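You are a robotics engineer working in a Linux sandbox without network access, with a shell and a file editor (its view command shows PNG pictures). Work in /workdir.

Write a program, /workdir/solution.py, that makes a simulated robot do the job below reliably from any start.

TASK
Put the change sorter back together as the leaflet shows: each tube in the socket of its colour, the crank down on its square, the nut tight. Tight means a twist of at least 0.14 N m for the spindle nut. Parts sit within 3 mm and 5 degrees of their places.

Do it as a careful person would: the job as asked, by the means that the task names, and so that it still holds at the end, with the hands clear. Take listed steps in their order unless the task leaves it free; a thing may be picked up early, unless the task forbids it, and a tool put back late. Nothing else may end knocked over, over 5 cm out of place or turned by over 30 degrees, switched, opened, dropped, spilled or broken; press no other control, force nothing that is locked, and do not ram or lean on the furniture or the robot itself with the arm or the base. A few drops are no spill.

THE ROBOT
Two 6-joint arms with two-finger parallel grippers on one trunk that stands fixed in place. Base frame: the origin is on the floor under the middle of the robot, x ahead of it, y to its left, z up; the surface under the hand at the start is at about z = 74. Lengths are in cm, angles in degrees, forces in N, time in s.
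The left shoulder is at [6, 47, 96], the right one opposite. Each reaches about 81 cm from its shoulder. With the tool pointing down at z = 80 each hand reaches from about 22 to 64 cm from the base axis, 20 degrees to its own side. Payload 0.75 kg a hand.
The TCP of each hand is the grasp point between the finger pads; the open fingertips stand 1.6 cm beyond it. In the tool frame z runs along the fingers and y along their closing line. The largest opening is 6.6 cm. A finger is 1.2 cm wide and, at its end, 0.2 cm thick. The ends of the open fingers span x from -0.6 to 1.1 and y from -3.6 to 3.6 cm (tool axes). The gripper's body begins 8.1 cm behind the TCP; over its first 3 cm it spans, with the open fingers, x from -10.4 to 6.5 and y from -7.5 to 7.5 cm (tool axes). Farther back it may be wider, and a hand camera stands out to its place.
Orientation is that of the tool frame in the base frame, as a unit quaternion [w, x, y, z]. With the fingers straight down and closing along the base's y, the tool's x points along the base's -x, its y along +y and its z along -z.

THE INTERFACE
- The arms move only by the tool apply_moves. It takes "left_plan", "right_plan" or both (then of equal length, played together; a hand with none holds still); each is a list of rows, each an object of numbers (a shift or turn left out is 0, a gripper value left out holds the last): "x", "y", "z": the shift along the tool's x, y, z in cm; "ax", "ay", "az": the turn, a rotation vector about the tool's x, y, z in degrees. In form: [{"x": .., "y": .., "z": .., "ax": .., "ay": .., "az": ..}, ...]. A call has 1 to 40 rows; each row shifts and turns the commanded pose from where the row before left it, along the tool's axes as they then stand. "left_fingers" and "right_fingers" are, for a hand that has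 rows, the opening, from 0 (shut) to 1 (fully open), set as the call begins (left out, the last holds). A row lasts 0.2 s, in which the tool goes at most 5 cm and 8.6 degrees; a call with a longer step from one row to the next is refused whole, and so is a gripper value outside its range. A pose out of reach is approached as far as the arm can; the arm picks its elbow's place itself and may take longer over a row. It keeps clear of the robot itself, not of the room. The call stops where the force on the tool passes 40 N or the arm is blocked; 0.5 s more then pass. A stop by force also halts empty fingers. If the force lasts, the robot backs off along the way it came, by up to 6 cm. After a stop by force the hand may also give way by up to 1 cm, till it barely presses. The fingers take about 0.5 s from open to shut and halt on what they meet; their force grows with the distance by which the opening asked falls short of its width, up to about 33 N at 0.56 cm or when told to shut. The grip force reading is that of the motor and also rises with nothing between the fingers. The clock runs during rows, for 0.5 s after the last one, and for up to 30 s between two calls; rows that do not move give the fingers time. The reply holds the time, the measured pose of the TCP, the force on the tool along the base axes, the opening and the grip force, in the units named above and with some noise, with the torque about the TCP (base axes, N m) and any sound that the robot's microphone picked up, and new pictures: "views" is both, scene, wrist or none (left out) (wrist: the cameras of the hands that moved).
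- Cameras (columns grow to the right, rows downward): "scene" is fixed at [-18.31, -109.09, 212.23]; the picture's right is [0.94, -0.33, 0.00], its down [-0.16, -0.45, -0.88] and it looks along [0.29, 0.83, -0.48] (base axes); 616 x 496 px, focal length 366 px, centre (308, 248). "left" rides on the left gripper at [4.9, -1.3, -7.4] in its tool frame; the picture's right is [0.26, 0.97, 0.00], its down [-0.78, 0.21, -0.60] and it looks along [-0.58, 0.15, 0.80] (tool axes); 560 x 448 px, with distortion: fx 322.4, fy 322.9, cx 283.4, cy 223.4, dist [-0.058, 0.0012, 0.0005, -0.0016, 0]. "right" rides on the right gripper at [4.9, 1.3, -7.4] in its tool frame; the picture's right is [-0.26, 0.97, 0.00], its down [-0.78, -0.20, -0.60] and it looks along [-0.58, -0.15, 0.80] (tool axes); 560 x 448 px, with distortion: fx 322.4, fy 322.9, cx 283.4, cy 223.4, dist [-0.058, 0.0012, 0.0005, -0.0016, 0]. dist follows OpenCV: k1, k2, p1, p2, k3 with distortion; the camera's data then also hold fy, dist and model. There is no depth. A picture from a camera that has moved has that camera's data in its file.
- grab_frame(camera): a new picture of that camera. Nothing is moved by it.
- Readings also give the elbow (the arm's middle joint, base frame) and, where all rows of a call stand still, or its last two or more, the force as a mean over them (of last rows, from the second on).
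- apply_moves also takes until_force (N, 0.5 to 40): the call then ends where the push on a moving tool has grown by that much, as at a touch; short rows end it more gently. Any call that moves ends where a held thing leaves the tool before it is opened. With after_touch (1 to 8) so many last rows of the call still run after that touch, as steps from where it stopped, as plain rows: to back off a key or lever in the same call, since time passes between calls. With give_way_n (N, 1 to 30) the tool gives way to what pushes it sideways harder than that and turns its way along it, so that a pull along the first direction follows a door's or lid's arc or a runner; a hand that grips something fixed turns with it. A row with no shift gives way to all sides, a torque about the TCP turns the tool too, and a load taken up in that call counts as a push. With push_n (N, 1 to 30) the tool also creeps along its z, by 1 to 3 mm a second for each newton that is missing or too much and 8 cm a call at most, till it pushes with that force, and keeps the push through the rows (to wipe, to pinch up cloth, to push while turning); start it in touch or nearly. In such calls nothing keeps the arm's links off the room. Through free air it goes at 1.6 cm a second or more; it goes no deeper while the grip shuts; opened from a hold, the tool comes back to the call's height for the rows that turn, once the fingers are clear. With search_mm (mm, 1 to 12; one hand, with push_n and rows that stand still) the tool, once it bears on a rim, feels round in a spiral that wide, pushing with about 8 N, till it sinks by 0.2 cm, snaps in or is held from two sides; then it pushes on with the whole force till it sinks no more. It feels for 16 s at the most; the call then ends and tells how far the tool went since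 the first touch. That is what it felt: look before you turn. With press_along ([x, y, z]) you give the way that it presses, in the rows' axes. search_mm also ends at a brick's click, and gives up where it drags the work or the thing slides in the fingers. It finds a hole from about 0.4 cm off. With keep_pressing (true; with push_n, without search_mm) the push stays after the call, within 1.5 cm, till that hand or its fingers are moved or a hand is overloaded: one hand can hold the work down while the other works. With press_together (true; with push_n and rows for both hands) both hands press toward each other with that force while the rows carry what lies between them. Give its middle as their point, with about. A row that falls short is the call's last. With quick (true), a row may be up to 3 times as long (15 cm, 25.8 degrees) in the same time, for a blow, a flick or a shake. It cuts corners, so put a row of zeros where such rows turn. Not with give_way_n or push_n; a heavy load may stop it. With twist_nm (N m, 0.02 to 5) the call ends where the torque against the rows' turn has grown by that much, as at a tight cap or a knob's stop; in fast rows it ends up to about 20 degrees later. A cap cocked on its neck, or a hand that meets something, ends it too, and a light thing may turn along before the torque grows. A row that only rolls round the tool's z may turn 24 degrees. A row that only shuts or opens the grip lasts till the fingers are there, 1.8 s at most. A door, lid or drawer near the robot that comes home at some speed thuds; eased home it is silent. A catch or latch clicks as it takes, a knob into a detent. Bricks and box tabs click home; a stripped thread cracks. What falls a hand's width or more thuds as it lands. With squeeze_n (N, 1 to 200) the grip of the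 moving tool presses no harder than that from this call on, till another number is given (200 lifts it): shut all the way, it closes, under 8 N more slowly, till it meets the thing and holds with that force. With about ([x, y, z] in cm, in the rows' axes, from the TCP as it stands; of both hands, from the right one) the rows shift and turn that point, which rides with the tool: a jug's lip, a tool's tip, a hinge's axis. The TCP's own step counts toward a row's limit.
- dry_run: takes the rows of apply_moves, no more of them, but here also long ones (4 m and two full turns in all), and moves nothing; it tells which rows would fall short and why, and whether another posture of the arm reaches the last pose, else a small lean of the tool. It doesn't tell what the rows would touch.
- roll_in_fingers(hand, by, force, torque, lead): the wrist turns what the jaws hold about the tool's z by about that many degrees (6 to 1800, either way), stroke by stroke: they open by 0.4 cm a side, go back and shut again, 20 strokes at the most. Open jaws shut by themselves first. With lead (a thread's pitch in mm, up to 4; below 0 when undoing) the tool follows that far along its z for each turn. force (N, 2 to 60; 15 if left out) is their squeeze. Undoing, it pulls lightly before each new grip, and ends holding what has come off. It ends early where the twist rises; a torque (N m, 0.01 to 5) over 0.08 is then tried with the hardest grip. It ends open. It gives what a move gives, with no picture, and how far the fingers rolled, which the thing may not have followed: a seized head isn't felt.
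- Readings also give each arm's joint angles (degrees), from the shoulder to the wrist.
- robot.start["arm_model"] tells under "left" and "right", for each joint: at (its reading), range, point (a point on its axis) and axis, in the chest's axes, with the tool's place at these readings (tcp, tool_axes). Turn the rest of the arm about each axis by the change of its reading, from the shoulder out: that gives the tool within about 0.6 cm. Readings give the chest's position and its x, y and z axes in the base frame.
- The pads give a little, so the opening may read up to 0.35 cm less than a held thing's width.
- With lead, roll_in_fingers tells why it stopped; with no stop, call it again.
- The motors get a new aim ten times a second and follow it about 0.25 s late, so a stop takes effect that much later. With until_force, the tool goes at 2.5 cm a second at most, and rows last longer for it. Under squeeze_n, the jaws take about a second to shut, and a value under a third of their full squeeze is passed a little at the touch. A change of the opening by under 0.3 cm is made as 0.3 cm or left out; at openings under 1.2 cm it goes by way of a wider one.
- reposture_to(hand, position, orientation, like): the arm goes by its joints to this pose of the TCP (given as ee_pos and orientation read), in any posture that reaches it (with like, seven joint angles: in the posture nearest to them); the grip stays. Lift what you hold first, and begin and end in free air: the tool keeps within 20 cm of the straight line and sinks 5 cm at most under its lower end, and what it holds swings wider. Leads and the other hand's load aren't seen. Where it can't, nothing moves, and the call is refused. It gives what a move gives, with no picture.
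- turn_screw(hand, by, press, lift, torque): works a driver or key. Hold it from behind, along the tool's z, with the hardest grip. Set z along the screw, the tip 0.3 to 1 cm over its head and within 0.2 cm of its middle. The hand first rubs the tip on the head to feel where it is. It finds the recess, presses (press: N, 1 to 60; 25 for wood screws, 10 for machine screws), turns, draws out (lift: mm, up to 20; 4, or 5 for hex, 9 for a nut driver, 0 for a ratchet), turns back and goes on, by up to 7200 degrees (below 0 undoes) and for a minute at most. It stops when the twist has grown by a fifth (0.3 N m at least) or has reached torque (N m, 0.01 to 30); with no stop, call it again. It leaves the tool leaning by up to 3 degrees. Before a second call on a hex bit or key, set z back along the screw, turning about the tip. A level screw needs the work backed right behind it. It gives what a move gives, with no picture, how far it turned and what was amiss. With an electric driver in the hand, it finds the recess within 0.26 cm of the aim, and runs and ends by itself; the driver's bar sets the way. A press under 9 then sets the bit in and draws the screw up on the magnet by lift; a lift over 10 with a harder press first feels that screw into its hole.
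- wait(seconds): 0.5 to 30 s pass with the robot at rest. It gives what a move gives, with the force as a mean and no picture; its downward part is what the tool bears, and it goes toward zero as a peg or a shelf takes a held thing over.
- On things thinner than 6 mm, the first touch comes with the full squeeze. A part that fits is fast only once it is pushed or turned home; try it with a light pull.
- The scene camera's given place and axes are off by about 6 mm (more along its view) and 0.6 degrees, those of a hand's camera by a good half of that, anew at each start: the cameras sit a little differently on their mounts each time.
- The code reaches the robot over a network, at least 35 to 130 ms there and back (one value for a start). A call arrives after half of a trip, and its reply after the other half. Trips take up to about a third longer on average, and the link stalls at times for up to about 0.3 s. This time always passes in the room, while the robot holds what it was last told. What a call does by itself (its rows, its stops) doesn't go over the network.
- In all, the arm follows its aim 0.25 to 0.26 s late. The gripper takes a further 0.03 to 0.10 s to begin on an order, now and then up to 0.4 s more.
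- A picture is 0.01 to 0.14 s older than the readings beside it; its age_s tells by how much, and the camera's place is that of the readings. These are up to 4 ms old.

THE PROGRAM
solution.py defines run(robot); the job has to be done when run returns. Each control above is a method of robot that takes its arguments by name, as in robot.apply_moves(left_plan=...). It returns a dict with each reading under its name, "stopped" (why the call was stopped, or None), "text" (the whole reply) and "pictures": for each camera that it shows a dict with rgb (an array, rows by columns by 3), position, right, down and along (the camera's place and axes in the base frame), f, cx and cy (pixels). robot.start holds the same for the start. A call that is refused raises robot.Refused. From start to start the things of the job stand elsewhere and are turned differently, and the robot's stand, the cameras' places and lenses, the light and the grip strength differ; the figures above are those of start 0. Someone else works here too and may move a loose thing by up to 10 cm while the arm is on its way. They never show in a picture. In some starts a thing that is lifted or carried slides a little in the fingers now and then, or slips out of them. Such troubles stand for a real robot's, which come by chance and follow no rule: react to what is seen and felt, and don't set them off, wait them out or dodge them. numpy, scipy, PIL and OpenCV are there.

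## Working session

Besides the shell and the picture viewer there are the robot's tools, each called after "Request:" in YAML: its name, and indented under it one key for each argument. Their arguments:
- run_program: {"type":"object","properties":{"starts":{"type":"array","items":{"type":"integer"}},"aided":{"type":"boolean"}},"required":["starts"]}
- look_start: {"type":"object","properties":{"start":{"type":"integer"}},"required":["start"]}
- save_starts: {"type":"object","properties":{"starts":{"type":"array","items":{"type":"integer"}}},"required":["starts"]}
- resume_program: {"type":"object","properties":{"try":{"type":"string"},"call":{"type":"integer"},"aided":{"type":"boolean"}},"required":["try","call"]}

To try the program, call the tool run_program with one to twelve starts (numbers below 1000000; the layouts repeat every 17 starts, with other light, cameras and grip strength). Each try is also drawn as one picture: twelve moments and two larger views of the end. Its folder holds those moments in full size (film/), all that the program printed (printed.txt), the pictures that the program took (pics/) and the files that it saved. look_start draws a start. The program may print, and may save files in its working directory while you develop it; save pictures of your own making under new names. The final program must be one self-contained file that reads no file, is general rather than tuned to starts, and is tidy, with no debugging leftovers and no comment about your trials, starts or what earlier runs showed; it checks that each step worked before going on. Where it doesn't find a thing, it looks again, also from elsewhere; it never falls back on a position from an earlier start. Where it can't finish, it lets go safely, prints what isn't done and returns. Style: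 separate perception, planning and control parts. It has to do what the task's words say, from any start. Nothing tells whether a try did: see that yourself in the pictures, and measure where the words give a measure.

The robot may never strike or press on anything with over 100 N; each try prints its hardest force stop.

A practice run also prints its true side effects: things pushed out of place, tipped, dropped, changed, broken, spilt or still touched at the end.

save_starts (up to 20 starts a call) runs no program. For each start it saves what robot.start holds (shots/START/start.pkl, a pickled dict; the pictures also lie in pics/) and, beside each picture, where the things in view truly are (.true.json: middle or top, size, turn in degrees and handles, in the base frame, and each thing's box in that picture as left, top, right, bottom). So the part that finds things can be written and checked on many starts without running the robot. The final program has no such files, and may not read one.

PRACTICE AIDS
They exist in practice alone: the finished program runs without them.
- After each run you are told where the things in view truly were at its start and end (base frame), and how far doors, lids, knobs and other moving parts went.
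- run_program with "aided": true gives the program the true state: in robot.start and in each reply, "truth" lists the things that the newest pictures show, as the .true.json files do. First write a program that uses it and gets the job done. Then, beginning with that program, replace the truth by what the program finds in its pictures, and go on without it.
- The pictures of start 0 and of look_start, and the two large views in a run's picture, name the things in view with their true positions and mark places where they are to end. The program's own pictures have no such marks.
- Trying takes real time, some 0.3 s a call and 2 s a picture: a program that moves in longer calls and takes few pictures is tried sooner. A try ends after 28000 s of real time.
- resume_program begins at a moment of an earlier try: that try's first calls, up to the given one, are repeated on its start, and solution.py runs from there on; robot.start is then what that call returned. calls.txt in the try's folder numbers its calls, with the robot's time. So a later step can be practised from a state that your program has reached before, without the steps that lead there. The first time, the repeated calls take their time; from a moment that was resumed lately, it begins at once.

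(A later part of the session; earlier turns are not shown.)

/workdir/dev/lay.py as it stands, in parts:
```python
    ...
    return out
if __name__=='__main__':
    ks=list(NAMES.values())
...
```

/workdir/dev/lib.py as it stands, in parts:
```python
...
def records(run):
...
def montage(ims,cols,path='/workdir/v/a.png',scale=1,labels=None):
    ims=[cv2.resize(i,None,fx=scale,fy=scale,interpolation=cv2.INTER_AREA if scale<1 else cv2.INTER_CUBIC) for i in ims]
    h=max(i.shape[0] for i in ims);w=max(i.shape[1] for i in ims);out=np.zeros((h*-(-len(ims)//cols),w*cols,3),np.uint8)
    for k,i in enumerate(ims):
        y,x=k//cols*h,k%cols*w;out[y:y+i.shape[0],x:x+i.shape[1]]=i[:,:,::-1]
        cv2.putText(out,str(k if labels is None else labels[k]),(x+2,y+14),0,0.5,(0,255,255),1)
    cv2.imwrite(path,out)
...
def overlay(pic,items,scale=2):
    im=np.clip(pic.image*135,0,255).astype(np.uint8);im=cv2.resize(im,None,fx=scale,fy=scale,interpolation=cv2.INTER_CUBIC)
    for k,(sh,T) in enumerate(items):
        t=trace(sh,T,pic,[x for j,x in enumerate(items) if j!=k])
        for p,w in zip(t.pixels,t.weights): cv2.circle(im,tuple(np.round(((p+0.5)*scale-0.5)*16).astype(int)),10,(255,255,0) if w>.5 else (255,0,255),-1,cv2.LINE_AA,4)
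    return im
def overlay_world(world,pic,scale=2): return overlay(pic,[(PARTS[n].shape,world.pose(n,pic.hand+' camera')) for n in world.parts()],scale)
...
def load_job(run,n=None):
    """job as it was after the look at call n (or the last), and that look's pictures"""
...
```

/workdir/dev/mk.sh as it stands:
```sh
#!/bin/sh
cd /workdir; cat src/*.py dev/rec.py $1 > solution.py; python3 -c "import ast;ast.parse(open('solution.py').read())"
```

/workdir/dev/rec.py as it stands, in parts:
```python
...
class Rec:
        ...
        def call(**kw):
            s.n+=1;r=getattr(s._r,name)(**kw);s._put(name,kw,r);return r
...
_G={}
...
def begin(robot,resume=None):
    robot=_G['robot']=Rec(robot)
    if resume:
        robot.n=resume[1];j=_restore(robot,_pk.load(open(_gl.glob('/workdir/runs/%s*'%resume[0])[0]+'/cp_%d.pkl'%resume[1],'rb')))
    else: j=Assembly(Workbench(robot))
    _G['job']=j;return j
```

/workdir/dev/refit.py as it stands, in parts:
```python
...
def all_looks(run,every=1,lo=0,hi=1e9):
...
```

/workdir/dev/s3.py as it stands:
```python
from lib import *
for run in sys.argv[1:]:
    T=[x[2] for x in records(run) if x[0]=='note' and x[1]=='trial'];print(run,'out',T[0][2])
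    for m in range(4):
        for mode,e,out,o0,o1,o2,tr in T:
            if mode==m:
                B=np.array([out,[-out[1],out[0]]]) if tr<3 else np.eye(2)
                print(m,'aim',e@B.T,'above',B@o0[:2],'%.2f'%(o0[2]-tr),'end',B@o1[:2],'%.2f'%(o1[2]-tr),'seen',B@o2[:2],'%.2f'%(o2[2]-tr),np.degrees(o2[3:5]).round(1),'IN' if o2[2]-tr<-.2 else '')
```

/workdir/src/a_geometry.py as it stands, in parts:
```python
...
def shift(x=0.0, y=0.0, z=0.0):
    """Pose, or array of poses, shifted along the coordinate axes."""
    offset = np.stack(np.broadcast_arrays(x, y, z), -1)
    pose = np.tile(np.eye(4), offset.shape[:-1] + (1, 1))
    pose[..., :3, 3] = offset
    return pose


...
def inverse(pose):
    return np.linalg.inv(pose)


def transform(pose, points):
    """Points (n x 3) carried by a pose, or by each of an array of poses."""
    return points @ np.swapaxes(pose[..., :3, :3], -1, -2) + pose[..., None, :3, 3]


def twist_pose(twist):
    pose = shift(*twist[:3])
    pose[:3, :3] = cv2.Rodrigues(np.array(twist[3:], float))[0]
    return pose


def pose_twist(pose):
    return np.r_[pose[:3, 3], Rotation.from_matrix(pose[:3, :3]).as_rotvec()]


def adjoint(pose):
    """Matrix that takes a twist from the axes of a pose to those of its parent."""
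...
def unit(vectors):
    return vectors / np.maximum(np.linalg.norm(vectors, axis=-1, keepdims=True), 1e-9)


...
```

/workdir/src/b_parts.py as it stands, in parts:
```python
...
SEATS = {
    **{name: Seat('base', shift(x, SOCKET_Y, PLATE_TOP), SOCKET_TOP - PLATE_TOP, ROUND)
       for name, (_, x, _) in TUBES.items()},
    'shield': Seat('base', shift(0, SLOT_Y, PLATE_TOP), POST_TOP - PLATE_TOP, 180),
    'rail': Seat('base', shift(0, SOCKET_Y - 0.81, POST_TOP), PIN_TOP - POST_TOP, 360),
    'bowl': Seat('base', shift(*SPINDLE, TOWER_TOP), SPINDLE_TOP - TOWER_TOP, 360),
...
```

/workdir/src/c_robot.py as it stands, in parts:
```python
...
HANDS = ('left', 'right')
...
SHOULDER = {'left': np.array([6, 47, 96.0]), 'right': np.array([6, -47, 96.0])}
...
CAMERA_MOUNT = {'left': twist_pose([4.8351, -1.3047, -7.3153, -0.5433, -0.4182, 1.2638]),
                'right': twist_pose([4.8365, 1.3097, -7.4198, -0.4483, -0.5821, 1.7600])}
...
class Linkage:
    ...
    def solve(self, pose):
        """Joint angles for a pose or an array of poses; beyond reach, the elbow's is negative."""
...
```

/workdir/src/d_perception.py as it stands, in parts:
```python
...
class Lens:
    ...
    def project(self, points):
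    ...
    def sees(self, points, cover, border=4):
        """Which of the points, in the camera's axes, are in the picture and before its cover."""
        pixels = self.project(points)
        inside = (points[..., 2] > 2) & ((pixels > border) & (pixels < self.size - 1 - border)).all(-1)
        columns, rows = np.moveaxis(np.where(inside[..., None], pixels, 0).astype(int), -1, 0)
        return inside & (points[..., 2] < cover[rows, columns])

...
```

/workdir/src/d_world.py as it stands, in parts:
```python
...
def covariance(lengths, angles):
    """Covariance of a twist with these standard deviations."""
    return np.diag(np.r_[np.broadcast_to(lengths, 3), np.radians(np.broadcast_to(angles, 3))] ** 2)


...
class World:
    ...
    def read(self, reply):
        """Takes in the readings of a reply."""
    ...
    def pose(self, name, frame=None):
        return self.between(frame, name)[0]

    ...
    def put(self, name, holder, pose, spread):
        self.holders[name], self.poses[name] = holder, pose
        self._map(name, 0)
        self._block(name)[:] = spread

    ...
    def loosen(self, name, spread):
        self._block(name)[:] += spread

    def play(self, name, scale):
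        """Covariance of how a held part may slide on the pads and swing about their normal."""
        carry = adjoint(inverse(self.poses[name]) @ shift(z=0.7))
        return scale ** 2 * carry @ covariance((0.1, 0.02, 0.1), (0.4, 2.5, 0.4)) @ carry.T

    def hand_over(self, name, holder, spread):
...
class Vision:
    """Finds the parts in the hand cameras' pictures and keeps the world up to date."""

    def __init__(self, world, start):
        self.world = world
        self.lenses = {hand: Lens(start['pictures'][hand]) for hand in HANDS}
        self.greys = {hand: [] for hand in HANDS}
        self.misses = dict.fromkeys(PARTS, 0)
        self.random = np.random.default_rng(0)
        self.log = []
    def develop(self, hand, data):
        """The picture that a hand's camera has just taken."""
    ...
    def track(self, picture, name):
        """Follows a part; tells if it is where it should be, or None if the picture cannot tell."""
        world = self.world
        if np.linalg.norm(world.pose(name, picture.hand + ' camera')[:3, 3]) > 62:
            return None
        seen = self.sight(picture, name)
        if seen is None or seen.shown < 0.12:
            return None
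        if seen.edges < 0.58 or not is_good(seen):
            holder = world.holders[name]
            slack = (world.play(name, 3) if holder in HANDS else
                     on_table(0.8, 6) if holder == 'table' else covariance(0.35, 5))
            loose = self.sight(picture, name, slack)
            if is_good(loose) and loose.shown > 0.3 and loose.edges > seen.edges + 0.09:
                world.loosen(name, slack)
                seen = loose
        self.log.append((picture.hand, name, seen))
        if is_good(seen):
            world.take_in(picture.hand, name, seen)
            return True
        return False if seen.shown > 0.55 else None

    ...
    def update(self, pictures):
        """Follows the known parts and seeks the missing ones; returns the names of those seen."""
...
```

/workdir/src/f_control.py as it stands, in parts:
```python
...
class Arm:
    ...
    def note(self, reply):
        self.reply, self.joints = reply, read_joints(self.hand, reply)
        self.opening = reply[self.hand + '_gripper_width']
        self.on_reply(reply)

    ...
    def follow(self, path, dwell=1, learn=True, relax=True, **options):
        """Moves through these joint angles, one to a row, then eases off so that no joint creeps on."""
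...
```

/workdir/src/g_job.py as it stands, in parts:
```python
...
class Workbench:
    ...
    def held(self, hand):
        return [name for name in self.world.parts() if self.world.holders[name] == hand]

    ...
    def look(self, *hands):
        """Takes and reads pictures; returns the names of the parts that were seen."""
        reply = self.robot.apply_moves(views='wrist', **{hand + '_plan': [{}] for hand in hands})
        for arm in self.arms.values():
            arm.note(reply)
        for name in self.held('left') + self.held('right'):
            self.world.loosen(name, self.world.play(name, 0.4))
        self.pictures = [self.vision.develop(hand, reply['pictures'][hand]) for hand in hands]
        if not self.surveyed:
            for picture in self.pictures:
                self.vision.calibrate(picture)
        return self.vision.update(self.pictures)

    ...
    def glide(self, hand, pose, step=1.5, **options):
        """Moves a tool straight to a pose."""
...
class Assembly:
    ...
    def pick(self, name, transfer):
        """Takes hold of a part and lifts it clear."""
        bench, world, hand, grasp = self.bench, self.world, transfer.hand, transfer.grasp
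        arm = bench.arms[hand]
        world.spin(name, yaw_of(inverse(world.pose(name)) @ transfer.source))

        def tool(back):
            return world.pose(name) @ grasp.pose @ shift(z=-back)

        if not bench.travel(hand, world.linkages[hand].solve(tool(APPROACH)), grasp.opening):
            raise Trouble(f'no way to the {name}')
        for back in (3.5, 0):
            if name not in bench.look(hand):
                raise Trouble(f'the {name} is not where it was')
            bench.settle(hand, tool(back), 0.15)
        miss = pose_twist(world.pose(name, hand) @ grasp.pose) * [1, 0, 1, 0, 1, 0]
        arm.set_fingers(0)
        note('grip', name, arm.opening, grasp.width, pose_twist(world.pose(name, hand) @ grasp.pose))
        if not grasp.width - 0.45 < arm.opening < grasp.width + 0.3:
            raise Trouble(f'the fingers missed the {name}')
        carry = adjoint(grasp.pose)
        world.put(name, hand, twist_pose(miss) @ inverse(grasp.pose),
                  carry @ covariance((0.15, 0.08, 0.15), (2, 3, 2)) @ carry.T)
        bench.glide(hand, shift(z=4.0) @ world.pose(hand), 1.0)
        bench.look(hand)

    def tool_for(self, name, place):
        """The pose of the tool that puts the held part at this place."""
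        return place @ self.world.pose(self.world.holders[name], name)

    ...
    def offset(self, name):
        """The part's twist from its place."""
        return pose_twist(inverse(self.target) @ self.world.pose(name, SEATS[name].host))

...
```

```bash
cd /workdir/dev; python3 s3.py 022
```

```text
022 out [0.64 0.77]
0 aim [ 0.03 -0.11] above [ 0.2  -0.04] 0.50 end [-0.03  0.1 ] 0.05 seen [-0.02  0.08] 0.05 [ 0.7 -0.3] 
0 aim [ 0.04 -0.03] above [0.09 0.14] 0.63 end [0.01 0.  ] 0.05 seen [-0.    0.03] 0.02 [ 0.5 -0.1] 
0 aim [-0.25  0.06] above [-0.37 -0.07] 0.25 end [-0.27  0.13] 0.05 seen [-0.26  0.11] 0.04 [ 0.6 -0.3] 
0 aim [ 0.07 -0.05] above [ 0.18 -0.12] 0.49 end [0.04 0.01] 0.04 seen [0.04 0.04] 0.03 [ 0.7 -0.3] 
0 aim [-0.   -0.14] above [0.13 0.  ] 0.35 end [-0.02 -0.14] 0.03 seen [ 0.01 -0.14] 0.04 [ 0.5 -0.4] 
0 aim [-0.1   0.03] above [-0.11  0.04] 0.56 end [-0.13  0.07] 0.04 seen [-0.15  0.01] 0.04 [ 0.7 -0.3] 
0 aim [-0.12  0.07] above [-0.06  0.16] 0.45 end [-0.29 -0.08] 0.03 seen [-0.3  -0.09] 0.03 [ 0.5 -0.2] 
0 aim [-0.01  0.04] above [-0.01  0.01] 0.32 end [-0.07  0.06] 0.01 seen [-0.07  0.08] 0.03 [ 0.6 -0.2] 
0 aim [ 0.02 -0.06] above [-0.04 -0.07] 0.37 end [ 0.04 -0.12] 0.08 seen [ 0.02 -0.12] 0.05 [ 0.5 -0.4] 
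0 aim [ 0.04 -0.01] above [0.09 0.02] 0.24 end [0.04 0.12] 0.02 seen [0.05 0.09] -0.00 [ 1.  -0.1] 
0 aim [0.03 0.03] above [-0.03  0.03] 0.34 end [0.   0.05] -0.00 seen [-0.    0.02] -0.00 [ 0.7 -0.2] 
0 aim [0.07 0.11] above [0.14 0.15] 0.42 end [0.12 0.23] 0.04 seen [0.13 0.2 ] 0.01 [ 0.8 -0.2] 
0 aim [-0.04 -0.01] above [-0.14 -0.13] 0.37 end [-0.01  0.03] 0.03 seen [0.01 0.04] 0.04 [ 0.7 -0.5] 
0 aim [ 0.03 -0.05] above [ 0.11 -0.1 ] 0.36 end [-0.05 -0.01] -0.00 seen [-0.07 -0.07] -0.01 [ 0.5 -0.2] 
0 aim [0.02 0.01] above [0.   0.05] 0.45 end [-0.06 -0.06] 0.04 seen [-0.06 -0.07] 0.03 [ 0.7 -0.6] 
0 aim [0.05 0.06] above [0.13 0.19] 0.61 end [-0.01  0.  ] -0.01 seen [-0.02 -0.01] -0.01 [ 0.5 -0.3] 
0 aim [0.12 0.02] above [-0.02  0.  ] 0.26 end [ 0.04 -0.02] 0.02 seen [-0.02 -0.09] 0.01 [ 0.3 -0.4] 
0 aim [-0.01 -0.08] above [-0.18  0.04] 0.47 end [-0.03 -0.28] -0.04 seen [-0.04 -0.3 ] -0.04 [ 0.5 -0.1] 
1 aim [-0.13 -0.07] above [-0.22 -0.01] 0.91 end [-0.1  -0.15] -0.04 seen [ 0.01 -0.16] 0.04 [0.1 0.5] 
1 aim [-0.   -0.05] above [-0.2  -0.16] 0.55 end [-0.18 -0.07] -0.03 seen [-0.04 -0.08] 0.05 [0.  0.6] 
1 aim [ 0.   -0.04] above [-0.16  0.08] 0.84 end [-0.01 -0.08] -0.14 seen [ 0.22 -0.15] -0.01 [0.1 0.2] 
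1 aim [0.05 0.  ] above [-0.06  0.02] 0.68 end [-0.07 -0.  ] -0.15 seen [ 0.13 -0.06] -0.01 [0.2 0.2] 
1 aim [-0.01  0.01] above [-0.13 -0.  ] 0.80 end [0.03 0.07] -0.12 seen [0.22 0.05] -0.01 [0.3 0.2] 
1 aim [-0.16 -0.04] above [-0.41  0.13] 0.60 end [-0.38 -0.07] 0.18 seen [-0.4  -0.04] 0.17 [0.4 1.8] 
1 aim [-0.01 -0.01] above [-0.08 -0.04] 0.81 end [-0.15 -0.05] -0.05 seen [ 0.   -0.07] 0.03 [0.1 0.5] 
1 aim [-0.05 -0.  ] above [-0.23 -0.11] 0.67 end [-0.28 -0.03] -0.15 seen [-0.07 -0.05] -0.01 [0.3 0.1] 
1 aim [0.08 0.03] above [-0.09 -0.04] 0.85 end [-0.1  -0.02] -0.17 seen [ 0.11 -0.09] -0.02 [0.  0.1] 
1 aim [0.08 0.09] above [-0.09 -0.06] 0.52 end [0.12 0.29] 0.08 seen [0.15 0.28] 0.09 [0.7 1. ] 
1 aim [ 0.04 -0.07] above [ 0.01 -0.07] 0.70 end [-0.24 -0.09] -0.21 seen [ 0.01 -0.17] -0.03 [0.1 0.1] 
1 aim [-0.13 -0.07] above [-0.3  -0.06] 0.53 end [-0.12 -0.09] 0.05 seen [-0.05 -0.08] 0.07 [0.4 0.9] 
1 aim [-0.05 -0.05] above [-0.01  0.03] 0.81 end [-0.21 -0.03] -0.16 seen [-0.02 -0.03] -0.03 [0.2 0.2] 
1 aim [ 0.05 -0.05] above [-0.05  0.08] 0.42 end [0.02 0.  ] 0.11 seen [ 0.02 -0.01] 0.12 [0.5 1.3] 
1 aim [-0.13 -0.08] above [-0.38 -0.11] 0.69 end [-0.22 -0.09] -0.12 seen [-0.13 -0.1 ] -0.02 [0.3 0.3] 
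1 aim [-0.01  0.13] above [-0.08  0.14] 0.66 end [-0.24 -0.05] -0.01 seen [-0.13 -0.04] 0.07 [0.2 0.9] 
1 aim [ 0.08 -0.01] above [-0.09 -0.07] 0.96 end [-0.2  -0.14] -0.09 seen [-0.09 -0.15] 0.02 [0.2 0.7] 
1 aim [ 0.08 -0.21] above [-0.1 -0.3] 0.49 end [-0.13 -0.34] 0.01 seen [-0.06 -0.34] 0.09 [0.1 1.2] 
2 aim [-0.01 -0.12] above [-0.18  0.05] 0.79 end [-0.14 -0.06] 0.10 seen [-0.11 -0.06] 0.10 [6.4 1.3] 
2 aim [-0.02 -0.02] above [-0.21  0.16] 0.63 end [-0.08  0.  ] 0.06 seen [-0.05 -0.01] 0.09 [6.4 1.3] 
2 aim [0.12 0.02] above [0.03 0.27] 0.74 end [0.1  0.07] 0.09 seen [0.15 0.06] 0.08 [6.4 1.3] 
2 aim [-0.04  0.03] above [-0.05  0.29] 0.83 end [-0.17 -0.  ] 0.06 seen [-0.14  0.01] 0.08 [6.5 1.2] 
2 aim [0.08 0.08] above [-0.04  0.2 ] 0.77 end [ 0.   -0.04] 0.01 seen [ 0.06 -0.05] 0.06 [6.4 1.2] 
2 aim [0.05 0.  ] above [0.12 0.2 ] 0.80 end [-0.07 -0.1 ] 0.05 seen [-0.04 -0.11] 0.10 [6.5 1.5] 
2 aim [0.03 0.07] above [-0.18  0.09] 0.77 end [-0.08  0.08] -0.08 seen [0.05 0.09] -0.00 [6.7 0.9] 
2 aim [0.01 0.02] above [-0.09  0.15] 0.76 end [-0.06  0.03] 0.06 seen [-0.05  0.02] 0.08 [6.6 1.4] 
2 aim [-0.08 -0.07] above [-0.06  0.16] 0.87 end [-0.04 -0.15] -0.18 seen [ 0.1  -0.15] -0.09 [6.3 0.3] 
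2 aim [-0.01 -0.09] above [-0.22  0.14] 0.74 end [-0.02 -0.1 ] -0.05 seen [ 0.05 -0.07] -0.00 [6.6 0.9] 
2 aim [-0.02  0.08] above [-0.39  0.13] 0.65 end [-0.31 -0.07] 0.06 seen [-0.2   0.04] 0.10 [6.4 1.4] 
2 aim [-0.02 -0.14] above [-0.1   0.04] 0.79 end [-0.14 -0.13] 0.03 seen [-0.16 -0.15] 0.06 [6.5 1.4] 
2 aim [-0.    0.06] above [-0.18  0.29] 0.80 end [-0.2  -0.09] -0.05 seen [-0.13 -0.11] 0.01 [6.3 1.1] 
2 aim [-0.01 -0.05] above [-0.09  0.15] 0.72 end [-0.2  -0.05] 0.02 seen [-0.17 -0.09] 0.02 [6.5 1.3] 
2 aim [-0.06 -0.09] above [-0.09  0.05] 0.58 end [-0.21 -0.28] 0.01 seen [-0.19 -0.3 ] 0.07 [6.4 1.6] 
2 aim [ 0.01 -0.02] above [-0.13  0.14] 0.79 end [-0.46 -0.06] -0.05 seen [-0.38 -0.08] 0.00 [6.2 1.4] 
2 aim [-0.07 -0.01] above [-0.21  0.24] 0.92 end [-0.25 -0.11] -0.02 seen [-0.21 -0.14] 0.03 [6.3 1.3] 
2 aim [0.   0.02] above [-0.37  0.14] 0.40 end [-0.04 -0.18] 0.00 seen [-0.02 -0.18] 0.04 [6.3 1.5] 
```

```bash
cd /workdir/dev; head -30 ../runs/022_start20/log.txt | cut -c1-170; grep -E "^ ?(16[0-9]|17[0-9]) " ../runs/022_start20/looks.txt | sed -E 's/[lr]:(stan|dime|penn|rail|cran|quar|nick)[^ ]* [^ ]*//g'; cat > v4.py <<'E'
from lib import *
# usage: v4.py run name scale size call... : crops round a point of a part (name:x,y,z), overlaid and raw
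run,what,s,size=sys.argv[1:5];s=float(s);size=int(size);ims=[];lab=[]
for n in sys.argv[5:]:
    j,p=load_job(run,int(n));w=j.world
    for pic in p:
      for wh in what.split('/'):
        name,pt=wh.split(':');P=transform(w.pose(name,pic.hand+' camera'),np.array([eval(pt)],float))
        if not pic.lens.sees(P,np.full_like(pic.cover,np.inf))[0]: continue
        u,v=(pic.lens.project(P)[0]*s).astype(int);pic.image=np.clip(pic.image*.6,0,1)**.6*255/135
        for im in (overlay(pic,[],s),overlay_world(w,pic,s)):
            im=cv2.copyMakeBorder(im,size,size,size,size,0);ims.append(im[v+size//2:v+size*3//2,u+size//2:u+size*3//2]);lab.append('%s %s'%(n,pic.hand))
montage(ims,4,labels=lab)
E
python3 v4.py 022 "base:8,-7.9,9.7/base:-8,-7.9,9.7" 7 400 165 180
```

```text
150  311 trial 0 [ 0.03 -0.11] [0.20 -0.04 8.27 | 0.0 -0.4 -0.1] [-0.03 0.10 7.82 | 0.7 -0.3 0.1] [-0.02 0.08 7.82 | 0.7 -0.3 0.1]
155  318 trial 1 [-0.13 -0.07] [-0.22 -0.01 8.68 | 0.1 2.1 0.1] [-0.10 -0.15 7.73 | 0.1 1.5 -0.1] [0.01 -0.16 7.81 | 0.1 0.5 -0.2]
160  327 trial 2 [-0.01 -0.12] [-0.18 0.05 8.56 | 6.0 2.0 -0.1] [-0.14 -0.06 7.87 | 6.4 1.6 0.2] [-0.11 -0.06 7.87 | 6.4 1.3 0.3]
165  335 trial 0 [ 0.04 -0.03] [0.09 0.14 8.40 | 0.2 -0.1 0.1] [0.01 0.00 7.82 | 0.4 -0.3 -0.0] [-0.00 0.03 7.79 | 0.5 -0.1 0.0]
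170  342 trial 1 [-0.   -0.05] [-0.20 -0.16 8.32 | -0.3 2.0 0.0] [-0.18 -0.07 7.74 | 0.1 1.8 0.2] [-0.04 -0.08 7.82 | 0.0 0.6 0.2]
175  351 trial 2 [-0.02 -0.02] [-0.21 0.16 8.40 | 6.0 2.0 -0.2] [-0.08 0.00 7.83 | 6.4 1.6 0.5] [-0.05 -0.01 7.86 | 6.4 1.3 0.5]
180  359 trial 0 [-0.25  0.06] [-0.37 -0.07 8.02 | -0.3 0.2 0.1] [-0.27 0.13 7.82 | 0.6 -0.3 -0.1] [-0.26 0.11 7.81 | 0.6 -0.3 -0.1]
185  366 trial 1 [ 0.   -0.04] [-0.16 0.08 8.61 | 0.0 1.9 0.0] [-0.01 -0.08 7.63 | 0.2 2.0 0.1] [0.22 -0.15 7.76 | 0.1 0.2 -0.2]
190  375 trial 2 [0.12 0.02] [0.03 0.27 8.51 | 6.0 2.0 -0.1] [0.10 0.07 7.86 | 6.4 1.5 0.3] [0.15 0.06 7.85 | 6.4 1.3 0.4]
195  383 trial 0 [ 0.07 -0.05] [0.18 -0.12 8.26 | -0.2 -0.1 -0.1] [0.04 0.01 7.81 | 0.6 -0.3 0.2] [0.04 0.04 7.80 | 0.7 -0.3 0.2]
200  391 trial 1 [0.05 0.  ] [-0.06 0.02 8.45 | -0.1 1.9 0.1] [-0.07 -0.00 7.62 | 0.3 1.8 0.1] [0.13 -0.06 7.76 | 0.2 0.2 -0.0]
205  399 trial 2 [-0.04  0.03] [-0.05 0.29 8.60 | 6.2 1.8 0.2] [-0.17 -0.00 7.83 | 6.4 1.5 0.3] [-0.14 0.01 7.85 | 6.5 1.2 0.4]
210  407 trial 0 [-0.   -0.14] [0.13 0.00 8.12 | 0.1 -0.2 -0.2] [-0.02 -0.14 7.80 | 0.5 -0.4 0.1] [0.01 -0.14 7.81 | 0.5 -0.4 0.1]
215  415 trial 1 [-0.01  0.01] [-0.13 -0.00 8.57 | 0.1 2.1 -0.1] [0.03 0.07 7.65 | 0.4 1.6 0.2] [0.22 0.05 7.76 | 0.3 0.2 -0.0]
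220  423 trial 2 [0.08 0.08] [-0.04 0.20 8.54 | 6.0 2.0 0.0] [0.00 -0.04 7.78 | 6.4 1.7 0.3] [0.06 -0.05 7.83 | 6.4 1.2 0.2]
225  431 trial 0 [-0.1   0.03] [-0.11 0.04 8.33 | 0.1 -0.1 0.1] [-0.13 0.07 7.81 | 0.9 -0.4 -0.0] [-0.15 0.01 7.81 | 0.7 -0.3 -0.0]
230  439 trial 1 [-0.16 -0.04] [-0.41 0.13 8.37 | -0.1 2.0 0.2] [-0.38 -0.07 7.95 | 0.4 1.7 0.4] [-0.40 -0.04 7.94 | 0.4 1.8 0.4]
235  447 trial 2 [0.05 0.  ] [0.12 0.20 8.57 | 6.1 1.8 0.2] [-0.07 -0.10 7.82 | 6.4 1.6 0.4] [-0.04 -0.11 7.87 | 6.5 1.5 0.4]
240  455 trial 0 [-0.12  0.07] [-0.06 0.16 8.22 | 0.1 0.0 0.1] [-0.29 -0.08 7.80 | 0.5 -0.3 0.2] [-0.30 -0.09 7.80 | 0.5 -0.2 0.2]
245  463 trial 1 [-0.01 -0.01] [-0.08 -0.04 8.58 | 0.1 1.9 -0.1] [-0.15 -0.05 7.72 | 0.2 1.7 0.1] [0.00 -0.07 7.80 | 0.1 0.5 -0.1]
250  471 trial 2 [0.03 0.07] [-0.18 0.09 8.54 | 6.0 1.8 0.2] [-0.08 0.08 7.69 | 6.6 1.8 0.3] [0.05 0.09 7.77 | 6.7 0.9 0.2]
255  479 trial 0 [-0.01  0.04] [-0.01 0.01 8.09 | -0.1 0.1 0.1] [-0.07 0.06 7.78 | 0.5 -0.3 0.1] [-0.07 0.08 7.80 | 0.6 -0.2 0.1]
260  487 trial 1 [-0.05 -0.  ] [-0.23 -0.11 8.44 | -0.1 2.1 -0.0] [-0.28 -0.03 7.62 | 0.4 2.1 0.1] [-0.07 -0.05 7.76 | 0.3 0.1 -0.1]
265  495 trial 2 [0.01 0.02] [-0.09 0.15 8.53 | 6.1 2.0 -0.0] [-0.06 0.03 7.83 | 6.7 1.5 0.2] [-0.05 0.02 7.85 | 6.6 1.4 0.2]
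270  503 trial 0 [ 0.02 -0.06] [-0.04 -0.07 8.14 | 0.1 0.2 -0.0] [0.04 -0.12 7.85 | 0.5 -0.5 0.1] [0.02 -0.12 7.82 | 0.5 -0.4 0.0]
275  511 trial 1 [0.08 0.03] [-0.09 -0.04 8.62 | -0.1 2.1 0.2] [-0.10 -0.02 7.60 | 0.2 1.9 0.4] [0.11 -0.09 7.75 | 0.0 0.1 0.1]
280  519 trial 2 [-0.08 -0.07] [-0.06 0.16 8.64 | 6.4 1.8 -0.2] [-0.04 -0.15 7.59 | 6.3 1.4 0.1] [0.10 -0.15 7.68 | 6.3 0.3 -0.0]
285  527 trial 0 [ 0.04 -0.01] [0.09 0.02 8.01 | 0.0 -0.1 -0.2] [0.04 0.12 7.79 | 1.0 -0.3 -0.0] [0.05 0.09 7.77 | 1.0 -0.1 0.0]
290  535 trial 1 [0.08 0.09] [-0.09 -0.06 8.29 | -0.2 2.2 0.1] [0.12 0.29 7.85 | 0.8 1.3 -0.0] [0.15 0.28 7.86 | 0.7 1.0 -0.0]
295  543 trial 2 [-0.01 -0.09] [-0.22 0.14 8.51 | 6.3 1.9 0.2] [-0.02 -0.10 7.72 | 6.5 1.4 0.1] [0.05 -0.07 7.77 | 6.6 0.9 -0.0]
160 l:base 0.24/0.65/0.85    l:shie 0.31/0.74/0.99   r:base 0.65/0.60/0.74     r:shie 0.84/0.62/0.98 
162 l:base 0.22/0.68/0.62    l:shie 0.31/0.72/0.98   r:base 0.66/0.61/0.75     r:shie 0.85/0.74/0.99 
165 l:base 0.21/0.63/0.83    l:shie 0.30/0.71/0.99   r:base 0.65/0.61/0.74     r:shie 0.85/0.72/0.98 
167 l:base 0.19/0.61/0.85    l:shie 0.30/0.79/1.00   r:base 0.66/0.61/0.73     r:shie 0.85/0.73/0.99 
170 l:base 0.20/0.57/0.63    l:shie 0.30/0.74/0.98   r:base 0.66/0.62/0.75     r:shie 0.85/0.71/0.98 
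172 l:base 0.25/0.67/0.86    l:shie 0.31/0.75/1.00   r:base 0.66/0.61/0.75     r:shie 0.85/0.67/1.00 
175 l:base 0.24/0.64/0.84    l:shie 0.31/0.71/1.00   r:base 0.66/0.62/0.74     r:shie 0.84/0.62/0.98 
177 l:base 0.21/0.61/0.62    l:shie 0.31/0.77/0.97   r:base 0.65/0.61/0.74     r:shie 0.86/0.75/1.00 
```

View /workdir/v/a.png

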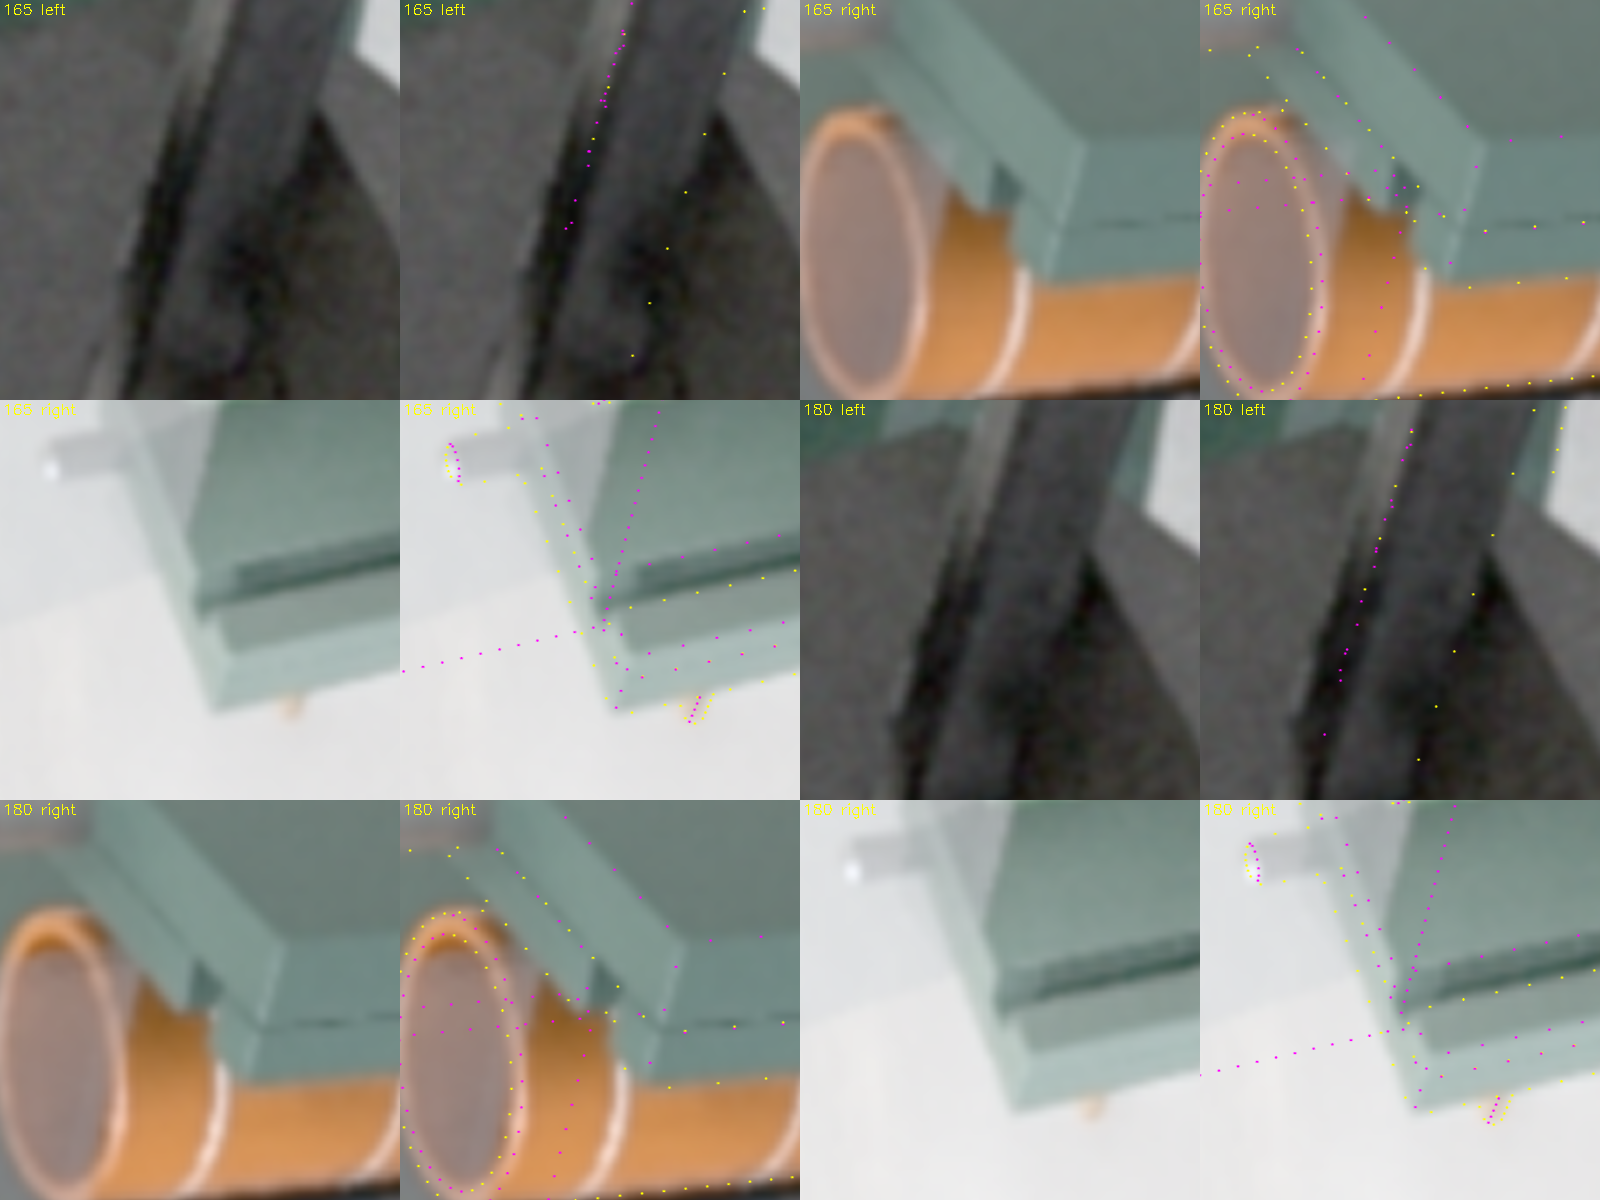

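```bash
cd /workdir/dev; cat > d2.py <<'E'
from refit import *
for run,ev,lo,hi in (('018_start20',1,135,165),('022',25,0,999),('018_start22',1,125,143),('018_start24',1,110,160)):
    for n,j,p in all_looks(run,ev,lo,hi):
        w=j.world;h=w.holders.get('shield')
        if h in HANDS:
            T=w.pose(h,'shield');print(run,n,'tool y axis in shield',np.degrees(T[[0,2],1]),'tcp',T[:3,3],'cam',pose_twist(inverse(CAMERA_MOUNT[h])@w.poses[h+' camera'])*[1,1,1,57,57,57])
E
python3 d2.py
```

```text
018_start20 139 tool y axis in shield [-0.09 -4.64] tcp [-4.12  0.01  7.54] cam [ 0.21  0.11 -0.03 -0.2   0.15 -0.37]
018_start20 141 tool y axis in shield [-0.01 -4.64] tcp [-4.12  0.02  7.58] cam [ 0.21  0.11 -0.03 -0.21  0.15 -0.37]
018_start20 144 tool y axis in shield [ 0.12 -4.6 ] tcp [-4.12  0.02  7.62] cam [ 0.21  0.11 -0.03 -0.22  0.15 -0.37]
018_start20 148 tool y axis in shield [-0.03 -4.69] tcp [-4.36  0.01  7.53] cam [ 0.21  0.11 -0.03 -0.22  0.15 -0.37]
018_start20 153 tool y axis in shield [-0.1  -4.74] tcp [-4.4  -0.01  7.5 ] cam [ 0.21  0.1  -0.03 -0.23  0.15 -0.37]
018_start20 157 tool y axis in shield [-0.19 -4.71] tcp [-4.39 -0.01  7.5 ] cam [ 0.21  0.1  -0.03 -0.23  0.15 -0.38]
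018_start20 160 tool y axis in shield [-0.1  -4.72] tcp [-4.39 -0.    7.5 ] cam [ 0.21  0.1  -0.03 -0.23  0.15 -0.38]
018_start20 165 tool y axis in shield [-0.26 -4.71] tcp [-4.39 -0.01  7.49] cam [ 0.21  0.1  -0.03 -0.23  0.15 -0.38]
022 202 tool y axis in shield [-0.11 -7.17] tcp [-4.26  0.    7.45] cam [ 0.21  0.1  -0.03 -0.25  0.17 -0.38]
022 265 tool y axis in shield [-0.15 -7.83] tcp [-4.16  0.    7.42] cam [ 0.21  0.1  -0.03 -0.26  0.19 -0.37]
022 327 tool y axis in shield [-0.14 -8.73] tcp [-4.05  0.    7.42] cam [ 0.2   0.1  -0.04 -0.26  0.21 -0.37]
022 390 tool y axis in shield [-0.11 -9.9 ] tcp [-3.96  0.01  7.39] cam [ 0.2   0.1  -0.04 -0.26  0.22 -0.37]
018_start22 130 tool y axis in shield [0.24 0.37] tcp [-3.97  0.02  7.55] cam [ 0.06  0.03  0.51  0.02 -0.37 -0.4 ]
018_start22 133 tool y axis in shield [0.24 0.27] tcp [-3.95  0.02  7.55] cam [ 0.06  0.03  0.51  0.02 -0.38 -0.4 ]
018_start22 136 tool y axis in shield [0.2  0.11] tcp [-3.95  0.02  7.57] cam [ 0.06  0.03  0.51  0.01 -0.38 -0.4 ]
018_start22 138 tool y axis in shield [0.24 0.13] tcp [-3.95  0.02  7.57] cam [ 0.06  0.03  0.51  0.01 -0.38 -0.4 ]
018_start22 143 tool y axis in shield [-7.19 -3.38] tcp [-3.88  0.71  7.56] cam [ 0.06  0.03  0.51  0.01 -0.38 -0.4 ]
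018_start24 155 tool y axis in shield [-0.43  0.28] tcp [-4.09 -0.04  7.4 ] cam [-0.03  0.03 -0.42 -0.17  0.2   0.25]
018_start24 157 tool y axis in shield [-0.55  0.63] tcp [-4.09 -0.04  7.41] cam [-0.02  0.03 -0.42 -0.19  0.18  0.24]
018_start24 160 tool y axis in shield [-0.07  0.74] tcp [-4.08 -0.03  7.48] cam [-0.02  0.03 -0.42 -0.2   0.17  0.24]
```

```bash
cd /workdir && python3 - <<'E'
p='src/d_world.py';s=open(p).read()
s=s.replace('''    def play(self, name, scale):
        """Covariance of how a held part may slide on the pads and swing about their normal."""
        carry = adjoint(inverse(self.poses[name]) @ shift(z=0.7))
        return scale ** 2 * carry @ covariance((0.1, 0.02, 0.1), (0.4, 2.5, 0.4)) @ carry.T
''','''    def play(self, name, slide, give=0.0):
        """Covariance of how a held part slides and swings on the pads, and how they give."""
        carry = adjoint(inverse(self.poses[name]) @ shift(z=0.7))
        return carry @ covariance((slide, give, slide), (10 * give, 25 * slide, 10 * give)) @ carry.T
''')
s=s.replace("world.play(name, 3)","world.play(name, 0.3, 0.03)")
open(p,'w').write(s)
p='src/g_job.py';s=open(p).read()
s=s.replace("self.world.play(name, 0.4)","self.world.play(name, 0.04)")
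s=s.replace("""        carry = adjoint(grasp.pose)
        world.put(name, hand, twist_pose(miss) @ inverse(grasp.pose),
                  carry @ covariance((0.15, 0.08, 0.15), (2, 3, 2)) @ carry.T)
""","""        world.put(name, hand, twist_pose(miss) @ inverse(grasp.pose), 0)
        world.loosen(name, world.play(name, 0.15, 0.04))
""")
open(p,'w').write(s)
E
cd dev; cat > d3.py <<'E'
from lib import *
def regrip(w,name):
    h=w.holders[name];T=w.pose(h,name);y=np.array([0,np.sign(T[1,1]),0]);z=unit(T[:3,2]*[1,0,1]);T[:3,:3]=np.c_[np.cross(y,z),y,z];T[1,3]=0
    w.put(name,h,inverse(T),0);w.loosen(name,w.play(name,.15,.04))
if __name__=='__main__':
    j,p=load_job('018_start20',144);w=j.world;b=j.bench;regrip(w,'shield');k=0
    for x in records('022'):
        if x[0]=='apply_moves':
            r=x[2];w.read(r)
            if r.get('pictures'):
                w.loosen('shield',w.play('shield',.04));b.vision.update([b.vision.develop(h,r['pictures'][h]) for h in HANDS]);k+=1
                T=w.pose('left','shield');o=j.offset('shield');print(k,np.degrees(T[[0,2],1]),o[:3],np.degrees(o[3:]))
                if k>50: break
E
python3 d3.py
```

```text
1 [0.02 0.08] [0.21 0.61 9.04] [ 4.78 -0.2  -0.1 ]
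2 [0.02 0.08] [0.22 0.63 9.06] [ 4.8  -0.17 -0.09]
3 [0.01 0.08] [0.13 0.82 8.35] [ 6.66 -0.29 -0.14]
4 [-0.    0.07] [-0.07  0.97  7.86] [ 7.49 -0.27  0.08]
5 [0.   0.07] [-0.23  0.93  8.74] [ 6.99  1.96 -0.12]
6 [-0.02  0.08] [-0.01  0.73  7.85] [ 6.94  0.43 -0.38]
7 [-0.02  0.08] [-0.13  0.88  8.67] [12.76  1.74 -0.23]
8 [-0.04  0.09] [-0.15  0.82  7.99] [13.2   1.38  0.07]
9 [-0.04  0.09] [-0.04  0.95  8.42] [6.86 0.05 0.01]
10 [-0.04  0.08] [-0.04  0.92  7.83] [ 7.33 -0.1  -0.07]
11 [-0.04  0.07] [-0.25  0.76  8.62] [ 6.51  2.04 -0.07]
12 [-0.04  0.07] [-0.07  0.82  7.85] [6.92 0.55 0.12]
13 [-0.04  0.07] [-0.26  0.96  8.62] [12.61  2.01 -0.42]
14 [-0.05  0.08] [-0.1   0.89  7.98] [13.37  1.3   0.37]
15 [-0.05  0.08] [-0.39  0.91  8.3 ] [6.71 0.14 0.31]
16 [-0.05  0.07] [-0.31  1.02  7.86] [ 7.54 -0.33 -0.16]
17 [-0.05  0.07] [-0.27  0.94  8.7 ] [ 6.9   2.01 -0.19]
18 [-0.06  0.07] [0.19 0.76 7.8 ] [ 7.1   0.14 -0.25]
19 [-0.06  0.07] [0.17 1.12 8.6 ] [12.89  1.65 -0.13]
20 [-0.07  0.07] [0.11 0.97 7.98] [13.46  1.29  0.2 ]
21 [-0.07  0.07] [-0.04  0.96  8.38] [7.11 0.2  0.18]
22 [-0.07  0.07] [-0.01  0.96  7.85] [ 7.77 -0.29  0.19]
23 [-0.07  0.07] [-0.08  0.91  8.65] [ 7.18  2.17 -0.21]
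24 [-0.07  0.07] [0.09 0.87 7.81] [ 7.33  0.15 -0.14]
25 [-0.07  0.07] [-0.18  1.16  8.71] [13.25  1.96 -0.19]
26 [-0.08  0.07] [-0.19  0.93  7.98] [13.69  1.29  0.17]
27 [-0.08  0.07] [-0.06  0.91  8.4 ] [7.24 0.24 0.14]
28 [-0.08  0.07] [-0.05  0.8   7.86] [ 7.8  -0.33  0.12]
29 [-0.08  0.06] [-0.2   0.82  8.69] [ 7.21  2.29 -0.22]
30 [-0.08  0.06] [0.17 1.01 7.8 ] [ 7.76  0.19 -0.02]
31 [-0.08  0.06] [-0.09  1.13  8.73] [13.38  1.98 -0.21]
32 [-0.08  0.06] [-0.    0.91  7.97] [13.85  1.26  0.04]
33 [-0.08  0.06] [-0.27  1.11  8.4 ] [ 7.61 -0.01  0.02]
34 [-0.08  0.06] [-0.2   0.99  7.86] [ 8.18 -0.29  0.01]
35 [-0.07  0.06] [-0.34  0.74  8.58] [ 7.46  2.06 -0.41]
36 [-0.07  0.06] [-0.47  0.94  7.99] [7.89 1.81 0.33]
37 [-0.07  0.06] [0.03 1.1  8.71] [13.48  1.86 -0.24]
38 [-0.08  0.06] [-0.1   0.86  8.  ] [13.95  1.49  0.33]
39 [-0.08  0.06] [-0.15  1.26  8.4 ] [ 7.71 -0.14  0.09]
40 [-0.08  0.06] [-0.36  0.89  7.85] [ 7.99 -0.22  0.26]
41 [-0.08  0.06] [-0.2   0.92  8.76] [ 7.66  1.95 -0.22]
42 [-0.08  0.06] [-0.05  0.9   7.85] [ 7.71  0.49 -0.11]
43 [-0.07  0.06] [-0.22  0.91  8.65] [13.41  2.04 -0.2 ]
44 [-0.08  0.06] [0.   1.06 7.91] [14.29  0.86  0.1 ]
45 [-0.08  0.06] [-0.03  1.08  8.28] [7.67 0.01 0.02]
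46 [-0.08  0.05] [-0.11  1.06  7.85] [ 8.25 -0.23  0.07]
47 [-0.08  0.05] [-0.27  0.9   8.64] [ 7.56  2.13 -0.48]
48 [-0.09  0.05] [-0.11  0.95  7.81] [ 8.02  0.09 -0.19]
49 [-0.09  0.05] [-0.19  1.15  8.77] [13.98  2.   -0.18]
50 [-0.09  0.05] [-0.12  1.04  7.99] [14.54  1.46  0.1 ]
51 [-0.09  0.05] [-0.08  1.07  8.3 ] [8.12 0.11 0.12]
```

```bash
cd /workdir && cat > dev/e13.py <<'E'
def regrip(w,name):
    h=w.holders[name];T=w.pose(h,name);y=np.array([0,np.sign(T[1,1]),0]);z=unit(T[:3,2]*[1,0,1]);T[:3,:3]=np.c_[np.cross(y,z),y,z];T[1,3]=0
    w.put(name,h,inverse(T),0);w.loosen(name,w.play(name,.15,.04))
def run(robot):
    c=round(robot.start['clock']);cp={301:('018_start20',143),298:('018_start22',135)}
    key=min(cp,key=lambda k:abs(k-c));j=begin(robot,cp[key]);b=j.bench;w=j.world;rng=np.random.default_rng(key)
    name=(b.held('left')+b.held('right'))[0];hand=w.holders[name];seat=SEATS[name];arm=b.arms[hand];L=w.linkages[hand];R=_G['robot']
    def at(x,y,h,rx=0,ry=0): return j.tool_for(name,w.pose(seat.host)@j.target@shift(x,y,h+seat.travel)@twist_pose(np.r_[0,0,0,np.radians([rx,ry,0])]))
    try:
        regrip(w,name);b.look(*HANDS);b.look(*HANDS)
        P=w.pose(seat.host)@j.target;out=unit(np.r_[P[:2,3]-SHOULDER[hand][:2],0]@P[:3,:3])[:2];s=np.sign(out[1])
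        for k in range(48):
            mode=k%3
            S=[[(0,0,.45,0,0),(0,0,.25,0,0),(0,0,0,0,0),(0,0,-.3,0,0),(0,0,-.6,0,0),(0,0,-.8,0,0)],
               [(0,.17,.45,7,0),(0,.17,.25,7,0),(0,.17,0,7,0),(0,.1,-.25,7,0),(0,-.05,-.45,7,0),(0,-.2,-.5,7,0),(0,-.1,-.6,4,0),(0,0,-.8,2,0)],
               [(-.17,.17,.7,7,1.5),(-.17,.17,.45,7,1.5),(-.17,.17,.2,7,1.5),(-.17,.1,-.05,7,1.5),(-.17,-.05,-.25,7,1.5),(-.17,-.2,-.3,7,1.5),(0,-.1,-.4,5,1),(.2,0,-.5,4,.5),(.1,0,-.6,3,0),(0,0,-.8,2,0)]][mode]
            S=np.array(S)*[1,s,1,s,1];S[:,:2]+=.42*np.minimum(S[:,2:3]-S[0,2]+.45,0).clip(-.6,0)*out
            b.glide(hand,at(*(S[0]+[0,0,.3,0,0])),.5,learn=False);b.look(*HANDS)
            b.glide(hand,at(*S[0]),.5);o0=j.offset(name)
            arm.follow(L.solve(np.array([at(*q) for q in S[1:]])),learn=False);o1=j.offset(name);w.loosen(name,w.play(name,.08));b.look(*HANDS);o2=j.offset(name)
            note('trial',mode,o0,o1,o2);R.note('trial',(mode,np.zeros(2),out,o0,o1,o2,seat.travel))
    except Trouble as e: note('TROUBLE',e)
    except Exception: note(_tb.format_exc())
E
dev/mk.sh dev/e13.py
```

```text
(no output)
```

Request:
resume_program:
  try: "018_start20"
  call: 143

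```text
start 20: the program ran to its end; ended at 708 s after 242 calls; force stops 0; side effects: sorter shield is still touched; picture: runs/023_start20/film.png
truly, at the start (base frame, cm): change sorter base middle [52.5, 6.2, 83.5], turned -96.0 degrees; dime tube middle [39.3, 18.9, 77.7], turned 33.0 degrees; penny tube middle [34.3, 28.5, 77.7], turned 148.0 degrees; nickel tube middle [29.4, 38.4, 77.7], turned -18.0 degrees; quarter tube middle [32.7, 4.0, 77.7], turned -27.0 degrees; front shield middle [58.9, 29.8, 78.2], turned -99.0 degrees; coin rail middle [47.0, 34.2, 74.8], turned 89.0 degrees; hopper bowl middle [49.1, -18.2, 75.9], turned -143.0 degrees; pocket disc middle [55.4, -35.3, 76.7], turned 17.0 degrees; hand crank middle [30.8, 16.1, 75.6], turned 111.0 degrees; spindle nut middle [35.9, -22.6, 74.7], turned -17.0 degrees; shield stand middle [59.0, 29.7, 75.1], turned -99.0 degrees
truly, at the end (base frame, cm): change sorter base middle [52.5, 6.2, 83.5], turned -96.0 degrees; dime tube middle [47.8, 12.4, 79.7], turned 115.0 degrees; penny tube middle [47.5, 8.7, 79.7], turned 52.0 degrees; nickel tube middle [47.0, 5.1, 79.7], turned -162.0 degrees; quarter tube middle [46.7, 1.1, 79.7], turned -1.0 degrees; front shield middle [44.5, 7.1, 86.9], turned -96.0 degrees; coin rail middle [47.0, 34.2, 74.8], turned 89.0 degrees; hopper bowl middle [49.1, -18.2, 75.9], turned -143.0 degrees; pocket disc middle [55.4, -35.3, 76.7], turned 17.0 degrees; hand crank middle [30.8, 16.1, 75.6], turned 111.0 degrees; spindle nut middle [35.9, -22.6, 74.7], turned -17.0 degrees; shield stand middle [59.0, 29.7, 75.1], turned -100.0 degrees; leaflet middle [76.1, -11.4, 87.3], turned -94.0 degrees
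```

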